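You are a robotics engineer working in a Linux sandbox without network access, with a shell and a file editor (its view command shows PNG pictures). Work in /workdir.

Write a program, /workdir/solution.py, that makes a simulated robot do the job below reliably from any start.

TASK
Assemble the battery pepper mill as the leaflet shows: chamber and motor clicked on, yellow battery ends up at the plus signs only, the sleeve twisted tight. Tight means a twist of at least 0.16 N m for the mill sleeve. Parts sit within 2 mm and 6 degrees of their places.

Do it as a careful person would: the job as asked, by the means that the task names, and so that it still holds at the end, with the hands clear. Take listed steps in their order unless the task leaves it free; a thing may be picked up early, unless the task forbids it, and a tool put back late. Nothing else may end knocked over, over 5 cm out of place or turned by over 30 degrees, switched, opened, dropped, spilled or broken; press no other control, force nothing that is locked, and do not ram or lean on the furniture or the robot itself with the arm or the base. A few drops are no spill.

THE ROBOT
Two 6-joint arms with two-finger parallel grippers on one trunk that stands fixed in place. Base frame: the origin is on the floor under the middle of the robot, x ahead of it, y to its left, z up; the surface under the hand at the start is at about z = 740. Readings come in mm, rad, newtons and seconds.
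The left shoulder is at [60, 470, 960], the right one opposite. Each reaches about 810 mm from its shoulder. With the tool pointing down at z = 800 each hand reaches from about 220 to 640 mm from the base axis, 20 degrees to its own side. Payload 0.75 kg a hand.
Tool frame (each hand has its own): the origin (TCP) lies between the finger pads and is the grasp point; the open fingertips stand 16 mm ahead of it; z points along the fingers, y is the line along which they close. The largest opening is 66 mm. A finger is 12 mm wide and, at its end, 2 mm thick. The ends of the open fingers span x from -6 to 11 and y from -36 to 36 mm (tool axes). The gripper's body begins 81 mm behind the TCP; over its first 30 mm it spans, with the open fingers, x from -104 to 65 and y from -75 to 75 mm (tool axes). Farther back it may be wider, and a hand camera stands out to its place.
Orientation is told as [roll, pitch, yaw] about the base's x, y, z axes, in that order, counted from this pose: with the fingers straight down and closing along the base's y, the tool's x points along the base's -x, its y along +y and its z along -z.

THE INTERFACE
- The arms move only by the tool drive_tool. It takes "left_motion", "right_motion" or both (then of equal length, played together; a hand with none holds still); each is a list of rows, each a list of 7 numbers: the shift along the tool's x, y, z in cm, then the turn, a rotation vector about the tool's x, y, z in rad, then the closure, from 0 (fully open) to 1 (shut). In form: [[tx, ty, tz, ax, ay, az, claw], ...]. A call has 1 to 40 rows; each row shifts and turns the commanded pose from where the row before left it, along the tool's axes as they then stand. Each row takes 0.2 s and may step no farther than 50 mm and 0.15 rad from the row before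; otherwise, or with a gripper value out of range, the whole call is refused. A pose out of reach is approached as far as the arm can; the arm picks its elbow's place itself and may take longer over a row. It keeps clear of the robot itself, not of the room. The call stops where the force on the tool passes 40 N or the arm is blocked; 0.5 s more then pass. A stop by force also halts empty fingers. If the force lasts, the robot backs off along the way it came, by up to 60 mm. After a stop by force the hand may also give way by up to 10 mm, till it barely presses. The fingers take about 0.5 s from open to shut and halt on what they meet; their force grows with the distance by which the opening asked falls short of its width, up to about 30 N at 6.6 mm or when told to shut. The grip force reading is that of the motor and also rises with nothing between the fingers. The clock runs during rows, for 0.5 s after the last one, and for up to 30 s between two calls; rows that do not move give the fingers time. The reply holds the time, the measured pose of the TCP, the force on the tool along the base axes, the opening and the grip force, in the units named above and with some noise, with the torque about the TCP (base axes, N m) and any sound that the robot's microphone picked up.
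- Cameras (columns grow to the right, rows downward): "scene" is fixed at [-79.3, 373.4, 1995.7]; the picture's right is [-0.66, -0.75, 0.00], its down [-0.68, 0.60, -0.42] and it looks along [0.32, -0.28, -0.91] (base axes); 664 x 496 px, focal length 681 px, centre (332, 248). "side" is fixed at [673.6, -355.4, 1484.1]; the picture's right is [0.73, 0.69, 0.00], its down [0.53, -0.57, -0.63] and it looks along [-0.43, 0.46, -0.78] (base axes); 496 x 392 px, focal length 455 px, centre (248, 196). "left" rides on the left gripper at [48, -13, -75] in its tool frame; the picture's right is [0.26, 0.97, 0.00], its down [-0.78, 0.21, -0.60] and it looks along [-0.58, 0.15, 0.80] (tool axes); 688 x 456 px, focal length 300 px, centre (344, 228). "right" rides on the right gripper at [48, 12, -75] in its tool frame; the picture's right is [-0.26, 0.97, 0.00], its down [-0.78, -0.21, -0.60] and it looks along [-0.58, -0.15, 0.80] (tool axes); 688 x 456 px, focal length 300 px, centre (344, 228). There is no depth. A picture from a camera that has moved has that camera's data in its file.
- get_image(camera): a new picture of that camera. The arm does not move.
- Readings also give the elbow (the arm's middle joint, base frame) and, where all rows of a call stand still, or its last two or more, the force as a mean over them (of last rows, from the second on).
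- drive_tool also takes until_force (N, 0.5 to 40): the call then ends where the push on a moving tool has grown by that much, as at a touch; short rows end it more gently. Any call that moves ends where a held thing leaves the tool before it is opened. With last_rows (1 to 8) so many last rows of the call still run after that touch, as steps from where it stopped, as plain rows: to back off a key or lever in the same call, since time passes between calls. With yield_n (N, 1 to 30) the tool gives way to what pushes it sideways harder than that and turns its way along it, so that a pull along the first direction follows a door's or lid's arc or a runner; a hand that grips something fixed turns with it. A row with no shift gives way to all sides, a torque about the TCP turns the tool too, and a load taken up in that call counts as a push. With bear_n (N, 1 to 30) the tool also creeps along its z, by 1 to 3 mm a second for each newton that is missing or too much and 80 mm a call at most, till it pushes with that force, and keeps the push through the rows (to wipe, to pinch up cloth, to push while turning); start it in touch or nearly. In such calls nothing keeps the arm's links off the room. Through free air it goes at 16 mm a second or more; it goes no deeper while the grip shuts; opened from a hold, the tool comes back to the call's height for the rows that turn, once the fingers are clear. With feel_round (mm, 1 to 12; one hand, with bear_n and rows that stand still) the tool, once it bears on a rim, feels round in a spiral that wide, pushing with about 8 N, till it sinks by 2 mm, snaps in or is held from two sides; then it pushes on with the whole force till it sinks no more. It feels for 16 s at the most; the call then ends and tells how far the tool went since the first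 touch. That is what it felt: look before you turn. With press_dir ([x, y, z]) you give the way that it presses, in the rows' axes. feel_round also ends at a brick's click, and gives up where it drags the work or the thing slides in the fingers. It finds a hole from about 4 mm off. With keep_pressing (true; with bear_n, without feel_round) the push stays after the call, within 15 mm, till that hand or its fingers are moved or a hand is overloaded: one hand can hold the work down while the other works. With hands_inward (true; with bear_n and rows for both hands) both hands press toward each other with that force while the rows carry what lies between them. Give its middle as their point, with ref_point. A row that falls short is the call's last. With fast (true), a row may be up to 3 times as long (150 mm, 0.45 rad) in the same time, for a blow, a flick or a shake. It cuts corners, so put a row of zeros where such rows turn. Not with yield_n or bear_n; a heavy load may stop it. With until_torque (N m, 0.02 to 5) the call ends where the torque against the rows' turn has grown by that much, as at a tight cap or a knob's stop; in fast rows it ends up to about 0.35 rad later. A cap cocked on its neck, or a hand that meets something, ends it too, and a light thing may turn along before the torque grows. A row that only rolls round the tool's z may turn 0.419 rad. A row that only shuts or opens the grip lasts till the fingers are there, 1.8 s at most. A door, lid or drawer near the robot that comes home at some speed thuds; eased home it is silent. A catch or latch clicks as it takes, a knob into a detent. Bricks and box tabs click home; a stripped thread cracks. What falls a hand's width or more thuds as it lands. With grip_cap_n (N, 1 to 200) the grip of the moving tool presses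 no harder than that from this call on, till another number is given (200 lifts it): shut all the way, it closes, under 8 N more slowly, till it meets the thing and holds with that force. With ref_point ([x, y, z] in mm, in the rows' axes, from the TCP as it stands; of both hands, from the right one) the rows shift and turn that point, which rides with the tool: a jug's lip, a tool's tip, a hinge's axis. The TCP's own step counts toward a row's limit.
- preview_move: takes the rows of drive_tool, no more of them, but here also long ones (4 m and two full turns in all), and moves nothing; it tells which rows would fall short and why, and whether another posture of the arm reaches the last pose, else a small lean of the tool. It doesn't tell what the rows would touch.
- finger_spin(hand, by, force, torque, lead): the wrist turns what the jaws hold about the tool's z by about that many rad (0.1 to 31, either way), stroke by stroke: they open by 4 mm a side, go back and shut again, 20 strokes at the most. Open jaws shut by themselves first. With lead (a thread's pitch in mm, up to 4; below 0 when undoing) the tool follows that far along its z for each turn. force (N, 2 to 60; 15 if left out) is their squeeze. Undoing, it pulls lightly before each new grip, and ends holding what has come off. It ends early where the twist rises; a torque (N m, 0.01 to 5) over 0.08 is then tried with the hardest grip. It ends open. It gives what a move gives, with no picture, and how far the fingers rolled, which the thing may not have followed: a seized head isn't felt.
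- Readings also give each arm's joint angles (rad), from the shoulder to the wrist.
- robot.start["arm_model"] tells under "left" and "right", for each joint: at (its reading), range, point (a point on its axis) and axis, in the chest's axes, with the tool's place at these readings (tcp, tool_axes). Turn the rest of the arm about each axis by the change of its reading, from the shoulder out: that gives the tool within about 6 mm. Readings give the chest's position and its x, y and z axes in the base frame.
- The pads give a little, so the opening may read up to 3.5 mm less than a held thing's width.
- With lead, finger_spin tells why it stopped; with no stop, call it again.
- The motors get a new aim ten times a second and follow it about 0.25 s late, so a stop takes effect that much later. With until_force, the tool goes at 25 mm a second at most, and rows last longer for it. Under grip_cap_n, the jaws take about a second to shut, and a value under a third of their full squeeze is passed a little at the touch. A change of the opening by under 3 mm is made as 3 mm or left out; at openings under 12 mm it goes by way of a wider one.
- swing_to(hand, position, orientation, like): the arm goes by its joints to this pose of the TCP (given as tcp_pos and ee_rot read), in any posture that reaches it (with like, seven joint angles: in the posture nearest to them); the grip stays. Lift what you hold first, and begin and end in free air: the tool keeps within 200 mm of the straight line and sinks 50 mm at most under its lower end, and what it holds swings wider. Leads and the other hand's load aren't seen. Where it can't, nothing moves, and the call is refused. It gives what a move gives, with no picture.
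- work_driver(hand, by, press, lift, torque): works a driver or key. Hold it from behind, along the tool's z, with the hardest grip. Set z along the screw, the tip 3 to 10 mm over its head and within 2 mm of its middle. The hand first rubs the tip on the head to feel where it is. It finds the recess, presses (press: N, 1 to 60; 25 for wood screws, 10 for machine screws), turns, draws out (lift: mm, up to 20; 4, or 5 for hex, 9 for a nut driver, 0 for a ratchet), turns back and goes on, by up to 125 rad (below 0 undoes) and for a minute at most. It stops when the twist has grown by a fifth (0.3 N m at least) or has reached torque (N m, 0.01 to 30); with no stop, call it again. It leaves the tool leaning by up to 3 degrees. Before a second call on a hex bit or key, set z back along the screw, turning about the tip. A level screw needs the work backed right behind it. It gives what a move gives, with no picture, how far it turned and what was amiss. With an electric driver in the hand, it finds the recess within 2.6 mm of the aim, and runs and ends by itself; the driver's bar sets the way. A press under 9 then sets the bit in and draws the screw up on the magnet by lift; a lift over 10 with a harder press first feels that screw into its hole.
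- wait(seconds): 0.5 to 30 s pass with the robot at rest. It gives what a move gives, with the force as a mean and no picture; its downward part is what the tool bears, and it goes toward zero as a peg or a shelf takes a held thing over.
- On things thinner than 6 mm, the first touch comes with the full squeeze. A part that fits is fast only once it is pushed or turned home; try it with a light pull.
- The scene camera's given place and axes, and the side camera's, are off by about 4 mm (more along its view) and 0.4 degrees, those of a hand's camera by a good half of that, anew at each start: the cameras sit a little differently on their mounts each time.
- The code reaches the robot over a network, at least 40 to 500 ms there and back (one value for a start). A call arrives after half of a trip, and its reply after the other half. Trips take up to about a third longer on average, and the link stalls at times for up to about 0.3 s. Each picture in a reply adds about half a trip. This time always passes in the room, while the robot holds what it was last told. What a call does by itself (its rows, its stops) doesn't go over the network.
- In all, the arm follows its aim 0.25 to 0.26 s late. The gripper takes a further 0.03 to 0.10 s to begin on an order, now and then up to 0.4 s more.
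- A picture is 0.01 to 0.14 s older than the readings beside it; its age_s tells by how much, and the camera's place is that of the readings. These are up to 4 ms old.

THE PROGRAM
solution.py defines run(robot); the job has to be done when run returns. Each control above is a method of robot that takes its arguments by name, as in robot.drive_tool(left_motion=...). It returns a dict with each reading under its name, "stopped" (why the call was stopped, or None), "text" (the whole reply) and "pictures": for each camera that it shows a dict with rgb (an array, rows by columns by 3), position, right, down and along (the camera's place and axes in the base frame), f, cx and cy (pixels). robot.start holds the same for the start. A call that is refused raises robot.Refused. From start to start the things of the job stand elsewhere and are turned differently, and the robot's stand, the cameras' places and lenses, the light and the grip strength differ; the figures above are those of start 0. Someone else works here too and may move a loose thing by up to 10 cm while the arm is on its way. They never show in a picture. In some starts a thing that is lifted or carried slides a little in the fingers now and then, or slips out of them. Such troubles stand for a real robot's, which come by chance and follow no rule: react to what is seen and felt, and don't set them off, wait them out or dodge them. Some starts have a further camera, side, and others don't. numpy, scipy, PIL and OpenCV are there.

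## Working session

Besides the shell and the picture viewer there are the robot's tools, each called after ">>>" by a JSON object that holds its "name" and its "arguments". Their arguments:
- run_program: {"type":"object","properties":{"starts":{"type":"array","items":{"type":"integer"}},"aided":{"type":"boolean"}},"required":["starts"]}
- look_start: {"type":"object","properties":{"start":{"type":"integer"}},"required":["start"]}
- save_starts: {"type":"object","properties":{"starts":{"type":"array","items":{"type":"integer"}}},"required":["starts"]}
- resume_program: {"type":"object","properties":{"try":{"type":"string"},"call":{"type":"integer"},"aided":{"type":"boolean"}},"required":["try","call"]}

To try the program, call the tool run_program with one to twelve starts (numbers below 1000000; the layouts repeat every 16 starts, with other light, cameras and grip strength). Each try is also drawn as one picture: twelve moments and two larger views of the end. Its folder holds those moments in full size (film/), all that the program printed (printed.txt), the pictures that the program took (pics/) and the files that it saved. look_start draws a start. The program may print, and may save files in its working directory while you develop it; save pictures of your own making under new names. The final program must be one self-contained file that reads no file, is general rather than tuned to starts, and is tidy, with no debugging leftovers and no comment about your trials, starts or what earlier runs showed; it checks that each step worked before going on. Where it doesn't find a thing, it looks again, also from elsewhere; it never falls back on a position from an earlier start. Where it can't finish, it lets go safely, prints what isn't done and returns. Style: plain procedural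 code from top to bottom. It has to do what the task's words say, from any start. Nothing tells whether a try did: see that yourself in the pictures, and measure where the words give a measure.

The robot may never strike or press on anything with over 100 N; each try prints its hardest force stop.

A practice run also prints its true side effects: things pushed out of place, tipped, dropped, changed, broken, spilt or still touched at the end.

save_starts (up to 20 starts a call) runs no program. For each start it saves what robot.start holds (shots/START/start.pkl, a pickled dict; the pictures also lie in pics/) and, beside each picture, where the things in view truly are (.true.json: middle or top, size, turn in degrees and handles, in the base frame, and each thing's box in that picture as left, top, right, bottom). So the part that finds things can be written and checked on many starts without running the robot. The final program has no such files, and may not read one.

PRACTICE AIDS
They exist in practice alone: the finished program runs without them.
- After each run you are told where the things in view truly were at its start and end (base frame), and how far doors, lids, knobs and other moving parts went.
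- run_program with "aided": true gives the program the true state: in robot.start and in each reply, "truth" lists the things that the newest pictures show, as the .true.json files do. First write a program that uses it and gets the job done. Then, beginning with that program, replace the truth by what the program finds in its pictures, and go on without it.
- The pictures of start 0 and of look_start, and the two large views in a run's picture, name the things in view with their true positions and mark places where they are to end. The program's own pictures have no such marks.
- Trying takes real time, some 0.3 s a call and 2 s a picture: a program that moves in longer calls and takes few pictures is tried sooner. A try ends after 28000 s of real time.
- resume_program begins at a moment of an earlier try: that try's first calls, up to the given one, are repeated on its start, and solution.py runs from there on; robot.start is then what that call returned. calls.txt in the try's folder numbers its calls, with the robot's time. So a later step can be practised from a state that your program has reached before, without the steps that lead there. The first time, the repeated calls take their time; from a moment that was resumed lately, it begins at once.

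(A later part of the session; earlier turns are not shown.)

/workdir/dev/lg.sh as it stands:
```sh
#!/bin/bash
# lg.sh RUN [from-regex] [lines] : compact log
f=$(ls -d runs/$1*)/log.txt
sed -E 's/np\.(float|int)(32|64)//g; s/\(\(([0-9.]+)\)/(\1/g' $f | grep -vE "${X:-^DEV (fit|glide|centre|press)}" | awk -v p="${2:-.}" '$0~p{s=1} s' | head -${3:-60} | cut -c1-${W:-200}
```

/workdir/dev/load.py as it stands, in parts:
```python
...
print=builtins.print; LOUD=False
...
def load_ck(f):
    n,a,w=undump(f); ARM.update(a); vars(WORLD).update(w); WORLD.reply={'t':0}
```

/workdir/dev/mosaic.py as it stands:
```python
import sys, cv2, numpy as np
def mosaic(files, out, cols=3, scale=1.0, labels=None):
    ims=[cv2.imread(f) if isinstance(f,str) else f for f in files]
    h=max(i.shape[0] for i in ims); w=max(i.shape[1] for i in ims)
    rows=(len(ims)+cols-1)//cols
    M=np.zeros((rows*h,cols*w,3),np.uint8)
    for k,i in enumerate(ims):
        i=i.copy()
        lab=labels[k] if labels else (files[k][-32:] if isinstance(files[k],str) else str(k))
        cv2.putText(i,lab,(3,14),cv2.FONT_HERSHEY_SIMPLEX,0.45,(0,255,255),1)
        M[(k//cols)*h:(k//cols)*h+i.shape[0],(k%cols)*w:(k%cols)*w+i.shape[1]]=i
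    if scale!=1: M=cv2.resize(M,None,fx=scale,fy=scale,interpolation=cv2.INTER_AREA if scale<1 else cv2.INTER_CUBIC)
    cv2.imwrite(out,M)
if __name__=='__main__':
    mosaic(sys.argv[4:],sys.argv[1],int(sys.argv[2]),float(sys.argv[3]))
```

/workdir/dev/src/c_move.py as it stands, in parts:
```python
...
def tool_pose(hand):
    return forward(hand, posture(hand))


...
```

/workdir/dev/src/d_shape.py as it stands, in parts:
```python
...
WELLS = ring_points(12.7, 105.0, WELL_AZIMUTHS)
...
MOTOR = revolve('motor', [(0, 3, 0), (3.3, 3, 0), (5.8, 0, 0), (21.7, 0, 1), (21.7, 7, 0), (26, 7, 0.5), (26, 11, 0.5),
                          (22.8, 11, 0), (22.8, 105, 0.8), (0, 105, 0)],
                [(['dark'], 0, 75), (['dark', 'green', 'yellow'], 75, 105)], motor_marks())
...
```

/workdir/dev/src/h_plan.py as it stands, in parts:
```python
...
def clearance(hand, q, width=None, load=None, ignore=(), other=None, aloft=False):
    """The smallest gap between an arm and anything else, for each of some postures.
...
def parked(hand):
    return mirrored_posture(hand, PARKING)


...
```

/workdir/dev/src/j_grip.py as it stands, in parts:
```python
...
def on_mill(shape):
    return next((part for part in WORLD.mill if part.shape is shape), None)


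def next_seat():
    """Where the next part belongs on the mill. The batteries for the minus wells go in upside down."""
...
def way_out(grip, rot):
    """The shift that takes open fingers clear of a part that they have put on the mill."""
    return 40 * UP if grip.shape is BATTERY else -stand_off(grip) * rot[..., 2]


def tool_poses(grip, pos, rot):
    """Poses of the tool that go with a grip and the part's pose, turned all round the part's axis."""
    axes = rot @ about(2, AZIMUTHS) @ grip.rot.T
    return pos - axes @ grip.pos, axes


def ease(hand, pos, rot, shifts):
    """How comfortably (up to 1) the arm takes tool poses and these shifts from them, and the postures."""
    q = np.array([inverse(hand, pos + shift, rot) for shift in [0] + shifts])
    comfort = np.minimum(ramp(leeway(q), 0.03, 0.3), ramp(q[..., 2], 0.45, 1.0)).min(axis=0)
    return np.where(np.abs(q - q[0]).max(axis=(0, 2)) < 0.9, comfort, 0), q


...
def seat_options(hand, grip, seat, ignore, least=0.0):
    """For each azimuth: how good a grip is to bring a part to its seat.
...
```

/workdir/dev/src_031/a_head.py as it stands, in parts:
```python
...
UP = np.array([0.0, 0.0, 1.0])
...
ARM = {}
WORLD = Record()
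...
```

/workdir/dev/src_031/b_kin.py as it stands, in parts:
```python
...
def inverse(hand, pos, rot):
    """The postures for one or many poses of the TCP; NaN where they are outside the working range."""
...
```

View /workdir/runs/035_start154/film.png

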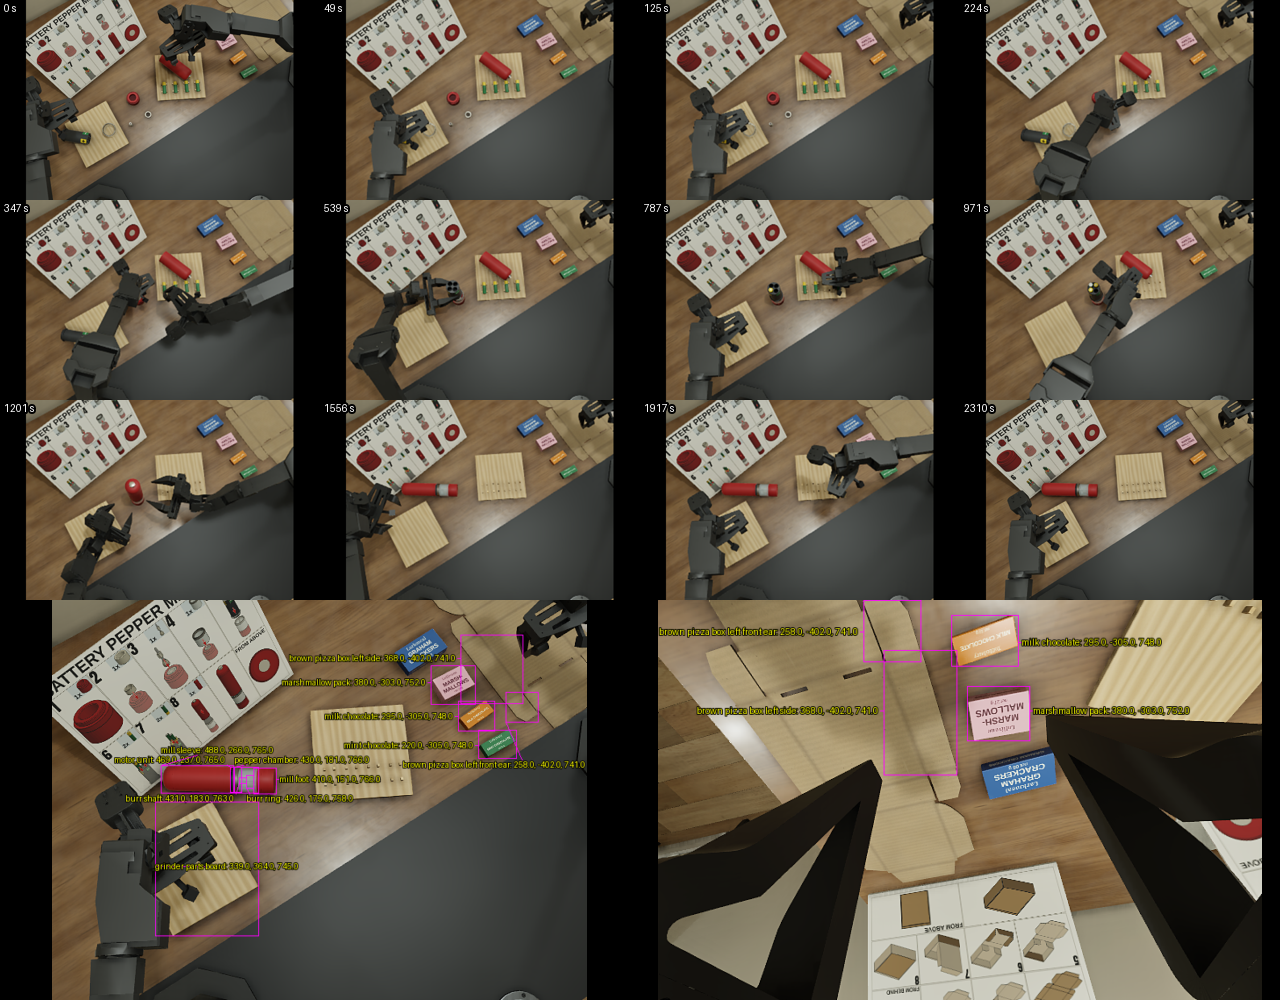

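```bash
cd /workdir && X='^DEV (centre|press|arrived|labels)' W=260 dev/lg.sh 035_start154 'CHECKPOINT 21' 40; cat dev/sf.py; cat dev/src/f_fit.py
```

```text
CHECKPOINT 21 call 893 t 1195.2
=== mill 9 [377.8 151.1 739.3] cpu 207 MB 450
DEV fit [('foot', 0.0, 0), ('burr ring', 0.0, 0), ('burr shaft', 0.0, 0), ('chamber', 0.0, 0), ('motor', 0.09, 7), ('battery', 0.0, 0), ('battery', 0.0, 0), ('battery', 0.0, 0), ('battery', 0.0, 0), ('sleeve', 0.53, 330)] [[-0.8, 1.1, -1.1, -0.1, 0.2, 0.0]] [-
DEV fit [('foot', 0.0, 0), ('burr ring', 0.0, 0), ('burr shaft', 0.0, 0), ('chamber', 0.0, 0), ('motor', 0.09, 7), ('battery', 0.0, 0), ('battery', 0.0, 0), ('battery', 0.0, 0), ('battery', 0.0, 0), ('sleeve', 0.53, 330)] [[-0.0, 0.0, -0.2, -0.0, 0.0, 0.0]] [-
DEV fit [('foot', 0.0, 0), ('burr ring', 0.0, 0), ('burr shaft', 0.0, 0), ('chamber', 0.0, 0), ('motor', 0.07, 7), ('battery', 0.0, 0), ('battery', 0.0, 0), ('battery', 0.0, 0), ('battery', 0.0, 0), ('sleeve', 0.53, 330)] [[-14.6, 1.1, -1.1, -0.1, 0.1, 0.0]] [
DEV fit [('foot', 0.0, 0), ('burr ring', 0.0, 0), ('burr shaft', 0.0, 0), ('chamber', 0.0, 0), ('motor', 0.09, 7), ('battery', 0.0, 0), ('battery', 0.0, 0), ('battery', 0.0, 0), ('battery', 0.0, 0), ('sleeve', 0.53, 330)] [[-0.2, -0.0, -0.2, -0.0, 0.1, 0.0]] [
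DEV fit [('foot', 0.0, 0), ('burr ring', 0.0, 0), ('burr shaft', 0.0, 0), ('chamber', 0.0, 0), ('motor', 0.05, 16), ('battery', 0.0, 0), ('battery', 0.0, 0), ('battery', 0.0, 0), ('battery', 0.0, 0), ('sleeve', 0.4, 326)] [[-4.2, -8.4, -0.5, 0.1, -0.1, -0.0]] 
DEV fit [('foot', 0.0, 0), ('burr ring', 0.0, 0), ('burr shaft', 0.0, 0), ('chamber', 0.0, 0), ('motor', 0.06, 7), ('battery', 0.0, 0), ('battery', 0.0, 0), ('battery', 0.0, 0), ('battery', 0.0, 0), ('sleeve', 0.53, 330)] [[-3.4, -2.5, -0.6, -0.1, 0.2, 0.0]] [
DEV fit [('foot', 0.0, 0), ('burr ring', 0.0, 0), ('burr shaft', 0.0, 0), ('chamber', 0.0, 0), ('motor', 0.07, 7), ('battery', 0.0, 0), ('battery', 0.0, 0), ('battery', 0.0, 0), ('battery', 0.0, 0), ('sleeve', 0.52, 330)] [[6.0, -10.6, -1.0, 0.1, 0.2, 0.0]] [-
DEV fit [('foot', 0.0, 0), ('burr ring', 0.0, 0), ('burr shaft', 0.0, 0), ('chamber', 0.0, 0), ('motor', 0.08, 7), ('battery', 0.0, 0), ('battery', 0.0, 0), ('battery', 0.0, 0), ('battery', 0.0, 0), ('sleeve', 0.53, 329)] [[0.0, -0.2, -0.2, -0.1, -0.0, 0.0]] [
DEV fit [('foot', 0.0, 0), ('burr ring', 0.0, 0), ('burr shaft', 0.0, 0), ('chamber', 0.0, 0), ('motor', 0.1, 7), ('battery', 0.0, 0), ('battery', 0.0, 0), ('battery', 0.0, 0), ('battery', 0.0, 0), ('sleeve', 0.52, 329)] [[12.9, 1.4, -1.1, -0.0, 0.3, 0.0]] [-0
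DEV fit [('foot', 0.0, 0), ('burr ring', 0.0, 0), ('burr shaft', 0.0, 0), ('chamber', 0.0, 0), ('motor', 0.08, 7), ('battery', 0.0, 0), ('battery', 0.0, 0), ('battery', 0.0, 0), ('battery', 0.0, 0), ('sleeve', 0.53, 329)] [[0.1, -0.1, -0.2, -0.0, -0.0, -0.0]] 
DEV fit [('foot', 0.0, 0), ('burr ring', 0.0, 0), ('burr shaft', 0.0, 0), ('chamber', 0.0, 0), ('motor', 0.01, 9), ('battery', 0.0, 0), ('battery', 0.0, 0), ('battery', 0.0, 0), ('battery', 0.0, 0), ('sleeve', 0.23, 324)] [[3.4, 9.8, -0.9, -0.2, 0.1, -0.0]] [-
DEV fit [('foot', 0.0, 0), ('burr ring', 0.0, 0), ('burr shaft', 0.0, 0), ('chamber', 0.0, 0), ('motor', 0.1, 7), ('battery', 0.0, 0), ('battery', 0.0, 0), ('battery', 0.0, 0), ('battery', 0.0, 0), ('sleeve', 0.52, 330)] [[2.7, 3.3, -0.3, 0.0, 0.1, 0.0]] [-0.3
DEV fit [('foot', 0.0, 0), ('burr ring', 0.0, 0), ('burr shaft', 0.0, 0), ('chamber', 0.31, 6), ('motor', 0.09, 20), ('battery', 0.0, 0), ('battery', 0.0, 0), ('battery', 0.0, 0), ('battery', 0.0, 0), ('sleeve', 0.38, 327)] [[-5.7, 9.9, -0.3, -0.2, 0.0, -0.0]]
DEV fit [('foot', 0.0, 0), ('burr ring', 0.0, 0), ('burr shaft', 0.0, 0), ('chamber', 0.0, 0), ('motor', 0.09, 7), ('battery', 0.0, 0), ('battery', 0.0, 0), ('battery', 0.0, 0), ('battery', 0.0, 0), ('sleeve', 0.53, 330)] [[-2.1, 3.1, -0.7, -0.0, 0.1, -0.0]] [
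DEV locate sleeve 10 2 0.52 0.52 0.52 0.52 0.52 0.52 0.52 best 0.52 [-0.9  1.1 -1.3] 0.2
DEV fit [('sleeve', 0.53, 330)] [[0.1, 0.1, -0.0, 0.0, -0.0, -0.0]] [-0.4 -0.1]
DEV fit [('sleeve', 0.43, 341)] [[0.1, -0.2, -2.8, 0.2, 0.1, -0.0]] [-0.4 -0.1]
DEV fit [('sleeve', 0.33, 384)] [[0.1, -0.2, 0.0, 0.1, 0.0, -0.0]] [-0.3 -0.1]
DEV fit [('sleeve', 0.33, 384)] [[0.1, -0.1, -0.6, 0.1, 0.0, -0.0]] [-0.4 -0.1]
DEV fit [('sleeve', 0.31, 378)] [[0.1, -0.2, -0.7, 0.0, 0.1, 0.0]] [-0.4 -0.1]
DEV fit [('sleeve', 0.27, 365)] [[0.1, -0.2, 1.1, 0.0, -0.0, -0.0]] [-0.3 -0.1]
DEV fit [('sleeve', 0.24, 366)] [[0.1, -0.2, 1.6, 0.0, 0.0, 0.0]] [-0.3 -0.1]
DEV fit [('sleeve', 0.22, 366)] [[0.1, -0.2, 0.5, -0.0, -0.0, 0.0]] [-0.3 -0.1]
DEV fit [('sleeve', 0.2, 358)] [[0.1, -0.2, 0.7, -0.1, 0.0, 0.0]] [-0.2 -0.1]
DEV fit [('sleeve', 0.17, 362)] [[0.1, -0.2, 0.2, -0.2, -0.0, 0.0]] [-0.2 -0.1]
DEV fit [('sleeve', 0.14, 355)] [[0.1, -0.2, -0.2, -0.1, 0.0, 0.0]] [-0.2 -0.1]
DEV fit [('sleeve', 0.11, 346)] [[0.1, -0.2, 1.0, -0.1, 0.1, 0.0]] [-0.1 -0. ]
DEV seated? [(0.53, 330), (0.43, 341), (0.33, 384), (0.33, 384), (0.31, 378), (0.27, 365), (0.24, 366), (0.22, 366), (0.2, 358), (0.17, 362), (0.14, 355), (0.11, 346)] 
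DEV fit [('sleeve', 0.53, 330), ('foot', 0.0, 0), ('burr ring', 0.0, 0), ('burr shaft', 0.0, 0), ('chamber', 0.0, 0), ('motor', 0.11, 8), ('battery', 0.0, 0), ('battery', 0.0, 0), ('battery', 0.0, 0), ('battery', 0.0, 0)] [[0.0, 0.0, 0.0, -0.0, 0.0, 0.0], [-0.
1204 s: the sleeve is not where it was taken to be
CHECKPOINT 22 call 902 t 1210.2
=== mill 9 [376.9 152.2 738. ] cpu 212 MB 450
   #915 drive_tool {}: heard: thud
DEV fit [('foot', 0.08, 200), ('burr ring', 0.0, 0), ('burr shaft', 0.0, 0), ('chamber', 0.06, 315), ('motor', 0.01, 939), ('battery', 0.01, 194), ('battery', 0.01, 128), ('battery', 0.01, 121), ('battery', 0.01, 101)] [[-0.9, -1.1, -0.0, 0.3, 0.1, -0.0]] [ 0.
DEV fit [('foot', 0.08, 201), ('burr ring', 0.0, 0), ('burr shaft', 0.0, 0), ('chamber', 0.06, 314), ('motor', 0.01, 940), ('battery', 0.01, 191), ('battery', 0.02, 128), ('battery', 0.01, 122), ('battery', 0.01, 100)] [[-0.5, -0.1, -0.0, 0.0, 0.1, 0.0]] [-0. 
DEV locate battery 9 5 0.03 best 0.30 [0. 0. 0.] 0.0
DEV fit [('foot', 0.07, 218), ('burr ring', 0.0, 0), ('burr shaft', 0.0, 0), ('chamber', 0.07, 367), ('motor', 0.03, 1047), ('battery', 0.01, 172), ('battery', 0.01, 213), ('battery', 0.0, 114), ('battery', 0.01, 133)] [[-2.1, 5.9, 0.3, 0.2, 0.3, 0.0]] [-0.  0
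DEV fit [('foot', 0.07, 222), ('burr ring', 0.0, 0), ('burr shaft', 0.0, 0), ('chamber', 0.07, 371), ('motor', 0.02, 1046), ('battery', 0.01, 167), ('battery', 0.01, 213), ('battery', 0.01, 111), ('battery', 0.04, 138)] [[1.9, 2.0, -0.1, 0.2, 0.2, -0.0]] [-0. 
# show fits: run index[:viewpos] ...
exec(open('dev/load.py').read())
run=glob.glob('runs/%s*'%sys.argv[1])[0]; V=load_views(run+'/views.pkl'); F=undump(run+'/fits.pkl'); ims=[]; labs=[]
if len(sys.argv)==2:
    for i,(P,vs) in enumerate(F): print(i,P[0].shape.name,len(P),round(float(P[0].score),2),vs,end=' | ')
    sys.exit()
import os
for a in sys.argv[2:]:
    P,vs=F[int(a.split(':')[0])]
    for k in ([vs[int(a.split(':')[1])]] if ':' in a else vs):
        ims.append(overlay(V[k],P,n=int(os.environ.get('N',370)),zoom=float(os.environ.get('Z',1.6)))); labs.append('%s v%d %s'%(a,k,V[k].camera))
mosaic(ims,'dev/m1.png',min(len(ims),int(os.environ.get('C',3))),labels=labs)
# ---------------------------------------------------------------- fitting a part to pictures

MARCH = np.r_[np.arange(1.0, 8, 1.0), 8 * 1.12 ** np.arange(24)]


def new_part(shape, pos, rot):
    """A part whose pose is given in the base frame, or in the tool frame of the hand that holds it."""
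    return Record(shape=shape, pos=np.array(pos, float), rot=rot, hand=None, score=0.0, support=0, checks=0)


def middle(part):
    return part.pos + part.rot[:, 2] * part.shape.height / 2


def carrier(part, view=None):
    """The frame that a part's pose is given in, now or at the time of a picture."""
    if part.hand is None:
        return np.zeros(3), np.eye(3)
    return tool_pose(part.hand) if view is None else view.hands[part.hand][:2]


def world_pose(part, view=None):
    pos, rot = carrier(part, view)
    return pos + rot @ part.pos, rot @ part.rot


def model_edges(shape, eye, spacing):
    """Points on the edges that face the eye (part's frame), the edges' directions, and outward normals."""
    count = int(np.clip(2 * np.pi * shape.radius / spacing, 16, 72))
    azimuth = (np.arange(count) + 0.5)[:, None] * 2 * np.pi / count
    sight = np.stack(np.broadcast_arrays(eye[0] * np.cos(azimuth) + eye[1] * np.sin(azimuth), eye[2]),
                     axis=-1) - shape.corners
    way_in, normal_in = np.roll(shape.ways, 1, axis=0), np.roll(shape.normals, 1, axis=0)
    bisector = unit(normal_in + shape.normals)
    before, after, across = ((sight * n).sum(axis=-1) > 0 for n in (normal_in, shape.normals, bisector))
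    early = shape.corners - shape.chamfers[:, None] * way_in
    late = shape.corners + shape.chamfers[:, None] * shape.ways
    on_wall = np.where(np.abs(normal_in[:, :1]) > np.abs(shape.normals[:, :1]), early, late)
    spot = np.where((before == after)[..., None], 0.7 * on_wall + 0.15 * (early + late),
                    np.where((before == across)[..., None], late, early))
    shown = np.where(shape.smooth, before ^ after, before | after) & (shape.corners[:, 0] > 0)
    shown &= np.diff(np.floor(np.arange(count + 1)[:, None] * shape.corners[:, 0] / shape.radius), axis=0) > 0
    points = [ring_points(spot[..., 0], spot[..., 1], azimuth)[shown]]
    ways = [ring_points(np.ones(len(early)), 0.0, azimuth + np.pi / 2)[shown]]
    normals = [ring_points(bisector[:, 0], bisector[:, 1], azimuth)[shown]]
    for a, b, normal in zip(late, np.roll(early, -1, axis=0), shape.normals):
        cosine = (a[0] - normal[1] * (eye[2] - a[1]) / max(normal[0], 1e-6)) / max(np.hypot(*eye[:2]), 1e-6)
        if normal[0] > 0.3 and abs(cosine) < 0.97:
            count = int(norm(b - a) / spacing + 0.7)
            line = a + (b - a) * (np.arange(count)[:, None] + 0.5) / max(count, 1)
            for angle in np.arctan2(eye[1], eye[0]) + np.arccos(cosine) * np.array([1, -1]):
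                points.append(ring_points(line[:, 0], line[:, 1], angle))
                ways.append(np.tile(ring_points(*unit(b - a), angle), (count, 1)))
                normals.append(np.tile(ring_points(*normal, angle), (count, 1)))
    edges = np.array([np.concatenate(points), np.concatenate(ways), np.concatenate(normals)])
    if shape.marks is not None:
        facing = (unit(eye - shape.marks[0]) * shape.marks[2]).sum(axis=1) > 0.25
        edges = np.concatenate([edges, shape.marks[:, facing]], axis=1)
    return edges


def behind_part(part, view, points, own=False):
    """Which points (base frame) a part hides in a picture. The chamber's own edges show through its plastic."""
    pos, rot = world_pose(part, view)
    local, shape = (points - pos) @ rot, part.shape
    toward = unit((view.pos - pos) @ rot - local)
    centre = np.array([0, 0, shape.height / 2]) - local
    along, size = (centre * toward).sum(axis=1), np.hypot(shape.radius, shape.height / 2)
    near = ((centre ** 2).sum(axis=1) - along ** 2 < size ** 2) & (along > -size)
    lengths = (along[near, None] - size).clip(min=0) + MARCH
    marched = local[near, None] + lengths[..., None] * toward[near, None]
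    inside = shape_distance(shape, marched) < 0
    if shape is CHAMBER and own:
        inside &= marched[..., 2] > 37
    near[near] = inside.any(axis=1)
    return near


def visible(view, points, parts, owner=None):
    """Which points a picture shows, with the grippers and these parts in the way."""
    shown = in_picture(view, *project(view, points))
    shown[shown] = ~behind_grippers(view, points[shown])
    for part in parts:
        shown[shown] = ~behind_part(part, view, points[shown], part is owner)
    return shown


def turn_to_labels(motor, views, others):
    """Turns the motor's model about its axis until its labels lie on those in the pictures; tells if they do."""
    azimuths = np.radians(np.arange(0, 360, 3))
    sign, seen = np.zeros(len(azimuths)), np.zeros(len(azimuths))
    for view, height in itertools.product(views, (LABEL_FROM + 3, LABEL_TO - 3)):
        pos, rot = world_pose(motor, view)
        points = pos + ring_points(23.0, height, azimuths) @ rot.T
        facing = (unit(view.pos - points) * (ring_points(1.0, 0.0, azimuths) @ rot.T)).sum(axis=1)
        weight, pixels = facing.clip(min=0) * visible(view, points, others), project(view, points)[0][None]
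        sign += weight * (sample(layers(view)['yellow'], pixels) - sample(layers(view)['green'], pixels))[0] / 255
        seen += weight
    off = azimuths[:60, None] - azimuths
    pattern = np.sign(np.cos(2 * off)) * (np.abs(wrap(4 * off)) < 4 * LABEL_SPAN)
    match = 2 * pattern @ sign - np.abs(pattern) @ seen
    if np.abs(sign).sum() > 3:
        motor.rot = motor.rot @ about(2, wrap(2 * azimuths[match.argmax()]) / 2)
    print('DEV labels', np.abs(sign).sum().round(1), (pattern[match.argmax()] @ sign).round(1), seen.sum().round(1)) if LOUD > 1 else 0  # DEV
    return pattern[match.argmax()] @ sign > max(0.6 * np.abs(sign).sum(), 6)


def edge_evidence(part, pivot, view, drift, others, spread):
    """For each visible edge point: how it moves with the pose and with the picture, and the edges near it.

    The drift is the number of pixels by which the whole picture is taken to be shifted.
    """
    pos, rot = world_pose(part, view)
    origin, frame = carrier(part, view)
    pixel_size = max(norm(origin + frame @ middle(part) - view.pos), 60) / view.f
    points, ways, normals = (a @ rot.T for a in model_edges(part.shape, (view.pos - pos) @ rot, 4 * pixel_size))
    keep = visible(view, pos + points + 0.6 * normals, others, part)
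    if keep.sum() < 6:
        return None
    points, ways = pos + points[keep], ways[keep]
    pixels, depth = project(view, points)
    by_point = pixel_slopes(view, pixels, depth)
    along = unit(np.einsum('nij,nj->ni', by_point, ways))
    across = along[:, ::-1] * [1, -1]
    by_shift = np.einsum('ni,nij->nj', across, by_point)
    slopes = np.c_[by_shift @ frame, np.cross(points - origin - frame @ pivot, by_shift) @ frame, across]
    reach = int(np.clip(2 * np.percentile(norm(slopes * spread), 80) + 3, 4, 30))
    offsets = np.arange(-reach, reach + 1.0)
    line = (pixels + drift)[:, None] + offsets[:, None] * across[:, None]
    strip = [sample(layers(view)['tone'], line + k * along[:, None]) for k in (-1.5, 0, 1.5)]
    strength = norm(np.gradient(sum(strip), axis=1)) / 3
    lengthwise = norm(strip[2] - strip[0]) / 3
    left, mid, right = strength[:, :-2], strength[:, 1:-1], strength[:, 2:]
    clean = (mid - 1.5 * lengthwise[:, 1:-1]).clip(min=0)
    weight = np.where((mid > left) & (mid >= right), clean ** 2 / (clean ** 2 + 3.0 ** 2), 0)
    colours = [colour for zone in part.shape.zones for colour in zone[0]]
    if 'steel' not in colours:
        likeness = sample(colour_map(view, colours), line)
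        weight *= 0.2 + 0.8 * ndimage.maximum_filter1d(likeness, 5, axis=1)[:, 1:-1] / 255
    found = offsets[1:-1] + np.clip(0.5 * (left - right) / np.minimum(left - 2 * mid + right, -1e-6), -1, 1)
    best = np.argsort(-weight, axis=1)[:, :5]
    return slopes, np.take_along_axis(found, best, axis=1), np.take_along_axis(weight, best, axis=1)


def best_shift(slopes, found, weight, pull, starts):
    """The change that lays most edge points on edges, in units of its spread, tried from several starts."""
    slopes, found, weight = (a.astype(np.float32) for a in (slopes, found, weight))
    shift = np.random.default_rng(0).normal(size=(starts, len(pull))).astype(np.float32)
    shift[0] = 0
    for width in (3.0, 2.5, 2.0, 1.6, 1.3, 1.0, 0.8, 0.7) if starts > 1 else (1.0, 0.8, 0.7, 0.7):
        match = weight / (1 + ((found - (shift @ slopes.T)[:, :, None]) / (2 * width)) ** 2) ** 3
        kept = np.argsort(-match.max(axis=2).mean(axis=1))[:max(1, len(shift) * 3 // 4)]
        share = match[kept] / (match[kept].sum(axis=2, keepdims=True) + 0.3) / (10 * width ** 2)
        normal = (slopes.T * share.sum(axis=2)[:, None]) @ slopes + np.eye(len(pull))
        shift = np.linalg.solve(normal, ((share * found).sum(axis=2) @ slopes + pull)[..., None])[..., 0]
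        shift = shift.astype(np.float32)
    return shift[0], np.linalg.inv(normal[0])


def fit_groups(groups, views, others=(), slop=0.4, starts=30):
    """Moves rigid groups of parts to where their edges lie in the pictures, and scores each part from 0 to 1.

    A group is a list of parts with its spread, which tells how far it may be off: shifts, and turns
    about its first part's middle, in its carrier's axes. All pictures but the last may themselves
    be off by the slop. Gives the covariance of the groups' poses.
    """
    parts, first = [part for group, _ in groups for part in group], 6 * len(groups)
    others = parts + [other for other in others if other not in parts]
    slops = [slop * view.f / max(norm(world_pose(parts[0], view)[0] - view.pos), 80) for view in views[:-1]]
    spreads = np.concatenate([spread for _, spread in groups] + [np.repeat(slops + [1e-3], 2)])
    total = np.zeros(len(spreads))
    for stage in range(3):
        evidence = []
        for (g, (group, _)), (v, view) in itertools.product(enumerate(groups), enumerate(views)):
            columns = np.r_[6 * g:6 * g + 6, first + 2 * v:first + 2 * v + 2]
            for part in group:
                part.score, part.support = 0.0, 0
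                seen = edge_evidence(part, middle(group[0]), view, total[columns[6:]], others,
                                     spreads[columns] * (stage == 0))
                if seen:
                    evidence.append((np.full(len(seen[0]), parts.index(part)),
                                     seen[0] @ np.diag(spreads)[columns], *seen[1:]))
        if not evidence:
            return np.diag(spreads[:first] ** 2)
        owner, slopes, found, weight = (np.concatenate(e) for e in zip(*evidence))
        some = slice(None, None, len(slopes) // 700 + 1 if stage == 0 else 1)
        shift, doubt = best_shift(slopes[some], found[some], weight[some], -total / spreads, 1 if stage else starts)
        total += shift * spreads
        for (group, _), change in zip(groups, (shift * spreads)[:first].reshape(-1, 6)):
            centre, rot = middle(group[0]), turn(change[3:])
            for part in group:
                part.pos, part.rot = centre + change[:3] + rot @ (part.pos - centre), rot @ part.rot
    match = (weight / (1 + ((found - (slopes @ shift)[:, None]) / 1.6) ** 2) ** 2).max(axis=1)
    for i, part in enumerate(parts):
        part.support = (owner == i).sum()
        part.score = match[owner == i].sum() / (part.support + 10)
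    print('DEV fit', [(p.shape.name, round(float(p.score), 2), int(p.support)) for p in parts], (total[:first].reshape(-1, 6) * [1, 1, 1, 57.3, 57.3, 57.3]).round(1).tolist(), total[first:-2].round(1)) if LOUD else 0  # DEV
    return (doubt * np.outer(spreads, spreads))[:first, :first]


def fit_part(part, views, shift, swing, others=(), **options):
    """Fits one part that may be off by about this shift and swing in any direction. Gives its score."""
    if part.shape is MOTOR:
        turn_to_labels(part, views, [other for other in others if other is not part])
    fit_groups([([part], np.r_[np.ones(3) * shift, np.ones(3) * swing])], views, others, **options)
    return part.score
```

```bash
cd /workdir && X='^DEV (fit|centre|press|arrived|labels)' W=420 dev/lg.sh 035_start162 '^DEV plan battery' 400 | grep -E "plan|glide|height|lined|s:|off seat|closed|seated" | cut -c1-330 | head -60
```

```text
DEV plan battery 0.53 right (90, 12.3) 909.2
DEV glide 36.8(2.4,0.0|3) 28.5(1.8,0.0|4) 22.3(1.0,0.0|4) 16.1(0.9,0.0|4) 11.6(0.5,0.0|5) 8.0(1.5,0.0|3) 6.6(1.0,0.0|4) 4.4(1.2,0.0|4) 1.9(1.1,0.0|4) 0.4(1.1,0.0|3)
DEV closed battery 12.9 24.2
DEV glide 14.9(1.9,0.0|3) 9.0(1.4,0.0|4) 7.7(1.1,0.0|3) 4.1(0.2,0.0|2) 1.6(0.7,0.0|3) 1.9(0.7,1.7|3) 0.1(0.2,0.0|3)
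DEV lined [True, True, True] [ 0.3 -0.2 -0.7] 0.57 0.46
DEV glide 14.6(0.9,0.0|2) 12.3(0.2,0.0|4) 9.2(0.3,0.0|3) 7.0(0.1,0.0|3) 4.0(0.7,0.0|3) 2.1(0.9,0.0|4) -0.4(0.7,0.0|4)
DEV height 29.6 entry 36 goal 30.0 [-5.  -5.2  3.5]
DEV seated? [(0.6, 80), (0.24, 136), (0.22, 140), (0.15, 174), (0.13, 182)] 0.6232342399325322
DEV off seat battery [ 0.  -0.6  0.1] 0.4 0.55 87 
DEV plan battery 0.53 right (90, 12.3) 1040.5
DEV glide 34.1(0.6,0.0|1) 25.6(0.3,0.0|2) 18.1(0.7,0.0|3) 12.3(1.3,0.0|3) 9.9(0.6,0.0|4) 7.6(0.2,0.0|3) 5.3(1.0,0.0|4) 3.6(1.1,0.0|3) 0.7(2.1,0.0|3) -1.2(2.5,0.0|3)
DEV closed battery 12.9 26.8
DEV glide 13.3(3.3,0.0|2) 10.9(2.0,0.0|3) 8.0(1.0,0.0|3) 5.2(1.7,0.0|4) 2.6(1.5,0.0|3) 0.1(0.1,0.0|3)
DEV lined [True, True, True] [ 0.1 -0.3  0.3] 0.47 0.5
DEV glide 15.9(0.5,0.0|2) 14.0(0.2,0.0|2) 9.5(0.2,0.0|3) 6.5(0.8,0.0|4) 5.0(0.4,0.0|4) 4.7(0.5,1.2|3) 2.2(0.6,0.0|3) 1.0(0.9,0.0|4) 0.4(0.2,0.0|4)
DEV height 30.4 entry 36 goal 30.0 [-9.2 -8.   4.3]
DEV seated? [(0.37, 95), (0.25, 141), (0.25, 141), (0.15, 147), (0.14, 166)] 0.590605472958414
DEV off seat battery [0.1 0.7 0.4] 0.7 0.39 96 
DEV plan battery 0.41 right (90, 12.3) 1181.8
DEV glide 33.8(0.7,0.0|3) 26.2(0.3,0.0|4) 18.5(1.9,0.0|3) 12.3(2.7,0.0|3) 12.0(1.0,0.0|2) 9.0(0.6,0.0|3) 6.5(0.7,0.0|3) 5.1(0.4,0.0|3) 4.0(0.9,0.0|4) 2.9(2.8,0.0|3) 2.5(0.8,0.0|2) -0.2(1.6,0.0|3)
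DEV closed battery 12.5 27.0
DEV glide 12.5(0.4,0.0|3) 8.7(0.7,0.0|2) 6.2(0.9,0.0|2) 4.4(0.6,0.0|2) 2.5(0.8,0.0|2) 0.4(0.6,0.0|2)
DEV lined [True, True, True] [-0.   0.2 -0.2] 0.62 0.45
DEV glide 12.5(0.5,0.0|1) 8.4(0.6,0.0|3) 6.9(0.6,0.0|3) 5.2(0.6,0.0|3) 2.3(1.6,0.0|4) 0.9(0.2,0.0|3) -1.3(0.4,0.0|3)
DEV height 31.7 entry 36 goal 33.0 [-4.5 -6.1  3.2]
DEV seated? [(0.52, 72), (0.24, 85), (0.19, 105), (0.18, 139), (0.23, 172)] 0.49459168282697685
DEV off seat battery [-0.1  0.6 -0.2] 0.7 0.55 72 
DEV plan battery 0.35 right (90, 12.3) 1309.5
DEV glide 34.4(2.4,0.0|3) 27.1(0.9,0.0|4) 20.2(1.5,0.0|4) 14.8(0.5,0.0|4) 10.7(0.5,0.0|3) 7.7(1.2,0.0|4) 5.9(1.1,0.0|4) 4.6(0.2,0.0|3) 2.2(1.1,0.0|4) -0.1(2.3,0.0|4)
DEV closed battery 12.9 24.6
DEV glide 14.9(1.5,0.0|2) 11.8(1.5,0.0|1) 8.0(1.0,0.0|1) 6.8(0.6,0.0|3) 5.7(1.2,0.0|1) 4.6(0.7,0.0|2) -0.5(0.4,0.0|3)
DEV lined [True, True, True] [-0.6 -0.9 -1. ] 0.59 0.41
DEV glide 9.2(2.8,0.0|2) 7.9(1.2,0.0|2) 6.2(0.9,0.0|3) 3.5(0.5,0.0|4) 3.3(0.2,1.3|4) 3.5(0.8,2.9|5) 3.4(0.9,4.3|5) 3.2(1.0,5.7|6) 3.2(1.1,7.2|7)
DEV height 36.2 entry 36 goal 33.0 [ 0.6 -0.8  2.5]
1391 s: the battery stops 36 mm over its place
DEV plan battery 0.79 right (92, 12.3) 1397.9
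DEV glide 19.7(0.8,0.0|-5) 18.6(0.6,3.8|-4) 14.2(1.2,0.0|-4) 10.5(0.5,0.0|-5) 9.1(0.3,0.0|-3) 8.2(0.3,0.0|-3) 5.5(1.0,0.0|-5) 5.9(2.2,1.9|3) 3.6(1.0,0.0|4) 1.8(0.9,0.0|3) 1.1(0.6,0.0|3) -0.8(1.1,0.0|2)
DEV lined [True, True, True] [-1.3 -0.6 -1.2] 0.62 0.42
DEV glide 0.7(0.9,0.0|2) 1.6(0.5,1.6|4) -0.1(0.5,0.0|4)
DEV lined [True, True, True] [-0.  -0.3 -0. ] 0.64 0.42
DEV glide 10.6(0.4,0.0|2) 7.2(0.6,0.0|4) 6.4(0.4,0.0|3) 4.0(0.5,0.0|2) 2.9(0.4,0.0|5) 2.9(0.3,1.6|6) 3.1(1.0,3.2|6) 2.8(1.3,4.4|7)
DEV height 35.8 entry 36 goal 33.0 [-3.6 -2.5  3.8]
1461 s: the battery stops 36 mm over its place
DEV plan battery 0.77 right (92, 12.3) 1468.2
DEV glide 19.0(2.7,0.0|-5) 19.6(1.3,0.0|-3) 15.9(0.9,0.0|-5) 14.1(1.0,0.0|4) 10.5(0.7,0.0|5) 8.1(0.6,0.0|3) 5.4(1.0,0.0|4) 4.8(1.0,0.9|4) 2.1(0.7,0.0|4) 0.8(0.4,0.0|3) -0.4(0.3,0.0|3)
DEV lined [True, True, True] [ 1.9 -0.8 -0.9] 0.6 0.42
DEV glide -0.3(1.5,0.0|3)
DEV lined [True, True, True] [ 0.2 -0.1 -0.1] 0.61 0.42
DEV glide 10.9(1.0,0.0|2) 7.1(0.4,0.0|3) 3.6(0.8,0.0|3) 3.5(1.5,1.4|3) 2.3(0.8,0.0|4) 2.4(0.3,1.5|4) 2.2(0.3,2.9|7) 1.9(0.7,4.1|6) 1.9(1.1,5.6|7)
DEV height 34.9 entry 36 goal 33.0 [ 0.2 -0.8  3.9]
1528 s: the battery stops 35 mm over its place
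1535 s: there is no room to lay the battery down
DEV plan battery 0.75 right (92, 12.3) 1540.5
DEV glide 16.1(1.2,0.0|3) 11.1(0.9,0.0|4) 8.1(0.8,0.0|4) 3.8(1.1,0.0|4) 2.2(0.9,0.0|4) 1.0(0.7,0.0|5) -0.5(1.3,0.0|4)
DEV lined [True, True, True] [-0.5  0.1 -0.6] 0.63 0.42
DEV glide 12.4(1.3,0.0|3) 9.8(0.2,0.0|3) 7.0(0.3,0.0|4) 4.7(0.9,0.0|4) 2.8(0.6,0.0|3) 2.5(0.4,1.2|2) 2.4(0.3,2.6|5) 2.4(0.3,4.0|7)
DEV height 35.4 entry 36 goal 33.0 [1.4 0.5 2.4]
1585 s: the battery stops 35 mm over its place
DEV plan battery 0.77 right (92, 12.3) 1591.7
DEV glide 18.2(1.0,0.0|3) 13.2(0.8,0.0|4) 10.2(0.8,0.0|3) 6.8(0.3,0.0|3) 6.3(0.3,1.2|4) 5.1(0.8,0.0|3) 3.3(0.9,0.0|2) -0.2(0.8,0.0|4)
```

```bash
cd /workdir && cat dev/load.py | cut -c1-200; grep -n -B1 -A1 "stops 36" runs/035_start162/log.txt | head -8 | cut -c1-200; python3 dev/sf.py 035_start162 | tr '|' '\n' | awk '$2=="battery"' | tail -150 | awk 'NR%6==0' | head -30
```

```text
import glob,sys,json
sys.path.insert(0,'dev')
for _f in sorted(glob.glob('dev/src/[a-z]_*.py')): exec(compile(open(_f).read(),_f,'exec'))
from mosaic import mosaic
print=builtins.print; LOUD=False
import os
class Lazy(Record):
    @property
    def rgb(self):
        if '_rgb' not in vars(self): self._rgb=np.ascontiguousarray(cv2.imread(self.file)[...,::-1])
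        return self._rgb
def pic_file(run,v):
    return pic_list(run)[v.index]
import functools
@functools.lru_cache(None)
def pic_list(run):
    return [f for f in sorted(glob.glob(run+'/pics/*.png'),key=lambda f:int(os.path.basename(f).split('_')[0])) if '/000_' not in f]
def views_from_pics(run,first=0,last=1e9):
    V=[]
    calls=[int(l.split()[0]) for l in open(run+'/calls.txt') if 'get_image' in l]
    for f,n in zip(pic_list(run),calls):
        h=f[:-4].split('_')[-1]
        if h not in HANDS or not first<n<=last: continue
        d=json.load(open(f[:-4]+'.json')); R=turn(turn_vector(np.array([d['right'],d['down'],d['along']]).T)); P=np.array(d['position'])
        place,axes=camera_mount(h); rot=R@axes.T; cal=ARM[h].calibration; set_calibration(h,np.zeros(30)); lo,hi=JOINT_LOW.copy(),JOINT_HIGH.copy(); JOINT_LOW[:]=-9; JOINT_HIGH[:]=9
        q=inverse(h,P-rot@place,rot); o=parked(OTHER[h]); JOINT_LOW[:]=lo; JOINT_HIGH[:]=hi; set_calibration(h,cal)
        v=Lazy(camera=h,file=f,f=d['f'],layers={},centre=np.array([d['cx'],d['cy']])-.5,given_pos=P,given_rot=R,reads={h:q,OTHER[h]:o},widths={h:66. for h in HANDS},n=n,index=len(V)); place_view(v); V
    return V
def load_views(f):
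    a,V=undump(f); ARM.update(a); [set_calibration(h,np.r_[x.offset,np.zeros(18),x.mount]) for h,x in a.items() if not hasattr(x,'base')]; V=[v for v in V if v.camera in HANDS]
    for i,v in enumerate(V):
        v.layers={}; v.index=i
        if not hasattr(v,'rgb'): v.__class__=Lazy; v.file=pic_file(os.path.dirname(f),v); place_view(v)
        if not hasattr(v,'hands'): v.hands={v.camera:(v.tool_pos,v.tool_rot,v.width)}; v.reads={v.camera:v.read}; v.widths={v.camera:v.width}
    return V
def overlay(v,parts,focus=None,n=420,zoom=1.5,g=0.75,size=None):
    focus=focus or parts[0]; p,R=world_pose(focus,v); c,d=project(v,p+R[:,2]*focus.shape.height/2)
    r=(size or zoom*np.hypot(focus.shape.radius,focus.shape.height/2))/max(d,50)*v.f
    M=np.array([[2*r/n,0,c[0]-r],[0,2*r/n,c[1]-r]])
    im=cv2.warpAffine(v.rgb[...,::-1],M,(n,n),flags=cv2.INTER_CUBIC|cv2.WARP_INVERSE_MAP)
    im=np.clip((im/255.)**g*270,0,255).astype(np.uint8)
    for part in parts:
        p,R=world_pose(part,v); P,W,N=model_edges(part.shape,(v.pos-p)@R,max(d,50)/v.f*r/20)[:3]; P=P@R.T+p; Q=P+0.6*N@R.T
        k=~behind_grippers(v,Q)
        for o in parts: k&=~behind_part(o,v,Q)
        for x in (project(v,P[k])[0]-c+r)*n/(2*r):
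            if np.abs(x).max()<3000: cv2.circle(im,(int(x[0]*8),int(x[1]*8)),8,(255,255,0) if part is focus else (255,0,255),-1,cv2.LINE_AA,3)
    return im
RUNS={int(f.split('start')[-1])%16:f for f in glob.glob('runs/006_start*')+glob.glob('runs/009_start*')}
def load_survey(s):
    V=load_views(RUNS[s]+'/views.pkl')
    n,a,w=undump('dev/cal/%d.pkl'%s); ARM.update(a); vars(WORLD).update(w); [place_view(v) for v in V]
    for v in V: v.hands={v.camera:v.hands[v.camera]}
    return V
def truth(s):
    out={}
    for f in glob.glob('shots/%d/pics/*.true.json'%s):
        d=json.load(open(f)); d=d if isinstance(d,list) else d.get('things',d)
        for t in d:
            k=[k for k in ('foot','ring','shaft','chamber','motor','sleeve','leaflet') if t['name'].endswith(k) or t['name']==k+' unit'] or (['battery'] if t['name']=='battery' else [])
            m=t.get('centre')
            if k and all(norm(np.array(m)-x)>2 for x in out.get(k[0],[])): out.setdefault(k[0],[]).append(np.array(m,float))
    return out
SHAPES={s.name:s for s in (FOOT,RING,SHAFT,CHAMBER,MOTOR,BATTERY,SLEEVE)}

def true_things(s):
    out=[]
    for f in glob.glob('shots/%d/pics/*.true.json'%s):
        for t in json.load(open(f))['things']:
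            if 'centre' in t and all(t['name']!=o['name'] or norm(np.array(t['centre'])-o['centre'])>2 for o in out): out.append(t)
    return out
NAMES={'mill foot':FOOT,'burr ring':RING,'burr shaft':SHAFT,'pepper chamber':CHAMBER,'motor unit':MOTOR,'battery':BATTERY,'mill sleeve':SLEEVE}
def true_parts(s):
    out=[]
    for t in true_things(s):
        if t['name'] in NAMES:
            sh=NAMES[t['name']]; ax=heading(np.radians(t['yaw']+90),np.radians(90-t['tilt']))
            out.append(new_part(sh,np.array(t['centre'])-ax*sh.height/2,upright_to(ax))); out[-1].true=np.array(t['centre']); out[-1].t=t
    return out
def load_ck(f):
    n,a,w=undump(f); ARM.update(a); vars(WORLD).update(w); WORLD.reply={'t':0}
2329-DEV height 36.2 entry 36 goal 33.0 [ 0.6 -0.8  2.5]
2330:1391 s: the battery stops 36 mm over its place
2331-CHECKPOINT 21 call 870 t 1397.9
--
2436-DEV height 35.8 entry 36 goal 33.0 [-3.6 -2.5  3.8]
2437:1461 s: the battery stops 36 mm over its place
2438-CHECKPOINT 22 call 922 t 1468.2
--
 2650 battery 1 0.03 [201] 
 2656 battery 1 0.1 [201] 
 2662 battery 1 0.27 [201] 
 2668 battery 1 0.15 [201] 
 2674 battery 1 0.14 [201] 
 2680 battery 1 0.07 [201] 
 2686 battery 1 0.08 [201] 
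 2692 battery 1 0.2 [201] 
 2698 battery 1 0.13 [201] 
 2704 battery 1 0.14 [201] 
 2710 battery 1 0.06 [201] 
 2730 battery 1 0.56 [207] 
 2736 battery 1 0.3 [207] 
 2742 battery 1 0.16 [207] 
 2748 battery 1 0.04 [207] 
 2754 battery 1 0.08 [207] 
 2760 battery 1 0.32 [207] 
 2766 battery 1 0.43 [207] 
 2772 battery 1 0.14 [207] 
 2778 battery 1 0.07 [207] 
 2784 battery 1 0.27 [207] 
 2790 battery 1 0.19 [207] 
 2796 battery 1 0.04 [207] 
 2802 battery 1 0.11 [207] 
 2822 battery 9 0.61 [210, 211, 212] 
```

```bash
cd /workdir && cat > /tmp/t3.py <<'EOF'
exec(open('dev/load.py').read())
load_ck('runs/035_start162/ck_21.pkl')
h='right'; part=ARM[h].held; seat=next_seat(); m=on_mill(MOTOR)
print('wells az',[round(np.degrees(np.arctan2(*(m.rot@WELLS[w])[1::-1]))) for w in WORLD.wells], WELLS, part.pos, part.rot[:,2], 'mill',m.pos)
v,q=seat_options(h,part,seat,[part])
pos,rot=tool_poses(part,seat.pos+seat.release*UP,seat.rot)
e,_=ease(h,pos,rot,[(seat.hover-seat.release)*UP,way_out(part,rot)])
for i in np.nonzero(e>0)[0]:
    cl=[]
    for hh in (30,33,35.5,38):
        qq=inverse(h,pos[i]+(hh-30)*UP,rot[i]); cl.append(clearance(h,qq,12.9,ignore=[part],other=parked('left'))[0].round(1))
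    print('tool az',round(np.degrees(np.arctan2(rot[i,1,2],rot[i,0,2]))),'ease %.2f val %.2f'%(e[i],v[i]),cl, 'xz',rot[i,2,0].round(2))
print(np.degrees(np.arctan2(*tool_pose(h)[1][1::-1,2])))
EOF
python3 /tmp/t3.py; N=420 Z=1.5 python3 dev/sf.py 035_start162 2822
```

```text
wells az [89, -89, 0, 180] [[ 12.7   0.  105. ]
 [-12.7   0.  105. ]
 [  0.   12.7 105. ]
 [ -0.  -12.7 105. ]] [25.81  0.12 10.68] [-1.   -0.01  0.03] mill [304.9   46.68 812.02]
tool az 29 ease 1.00 val 0.00 [np.float64(-60.5), np.float64(-57.8), np.float64(-55.3), np.float64(-52.8)] xz 1.0
tool az 19 ease 1.00 val 0.00 [np.float64(-60.8), np.float64(-57.8), np.float64(-55.3), np.float64(-52.8)] xz 1.0
tool az 9 ease 1.00 val 0.00 [np.float64(-60.8), np.float64(-57.8), np.float64(-55.3), np.float64(-52.8)] xz 1.0
tool az -1 ease 0.88 val 0.00 [np.float64(-60.8), np.float64(-57.8), np.float64(-55.3), np.float64(-52.8)] xz 1.0
tool az -11 ease 0.40 val 0.00 [np.float64(-60.6), np.float64(-57.8), np.float64(-55.3), np.float64(-52.8)] xz 1.0
tool az 139 ease 0.55 val 0.40 [np.float64(-1.6), np.float64(-1.5), np.float64(0.8), np.float64(3.3)] xz 1.0
tool az 129 ease 0.99 val 0.71 [np.float64(-1.6), np.float64(1.4), np.float64(2.0), np.float64(3.9)] xz 1.0
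tool az 119 ease 1.00 val 0.72 [np.float64(-0.8), np.float64(1.3), np.float64(2.2), np.float64(4.4)] xz 1.0
tool az 109 ease 1.00 val 0.77 [np.float64(-1.7), np.float64(1.5), np.float64(2.3), np.float64(4.5)] xz 1.0
tool az 99 ease 1.00 val 0.79 [np.float64(-0.8), np.float64(1.6), np.float64(3.5), np.float64(5.2)] xz 1.0
tool az 89 ease 1.00 val 0.74 [np.float64(-0.8), np.float64(2.5), np.float64(4.5), np.float64(6.8)] xz 1.0
tool az 79 ease 0.79 val 0.63 [np.float64(-0.4), np.float64(2.5), np.float64(5.0), np.float64(7.5)] xz 1.0
tool az 59 ease 0.03 val 0.00 [np.float64(-7.8), np.float64(-5.8), np.float64(-4.1), np.float64(-2.4)] xz 1.0
tool az 49 ease 1.00 val 0.00 [np.float64(-29.7), np.float64(-27.7), np.float64(-26.0), np.float64(-24.3)] xz 1.0
tool az 39 ease 1.00 val 0.00 [np.float64(-47.4), np.float64(-45.4), np.float64(-43.7), np.float64(-42.0)] xz 1.0
109.13401315415906
```

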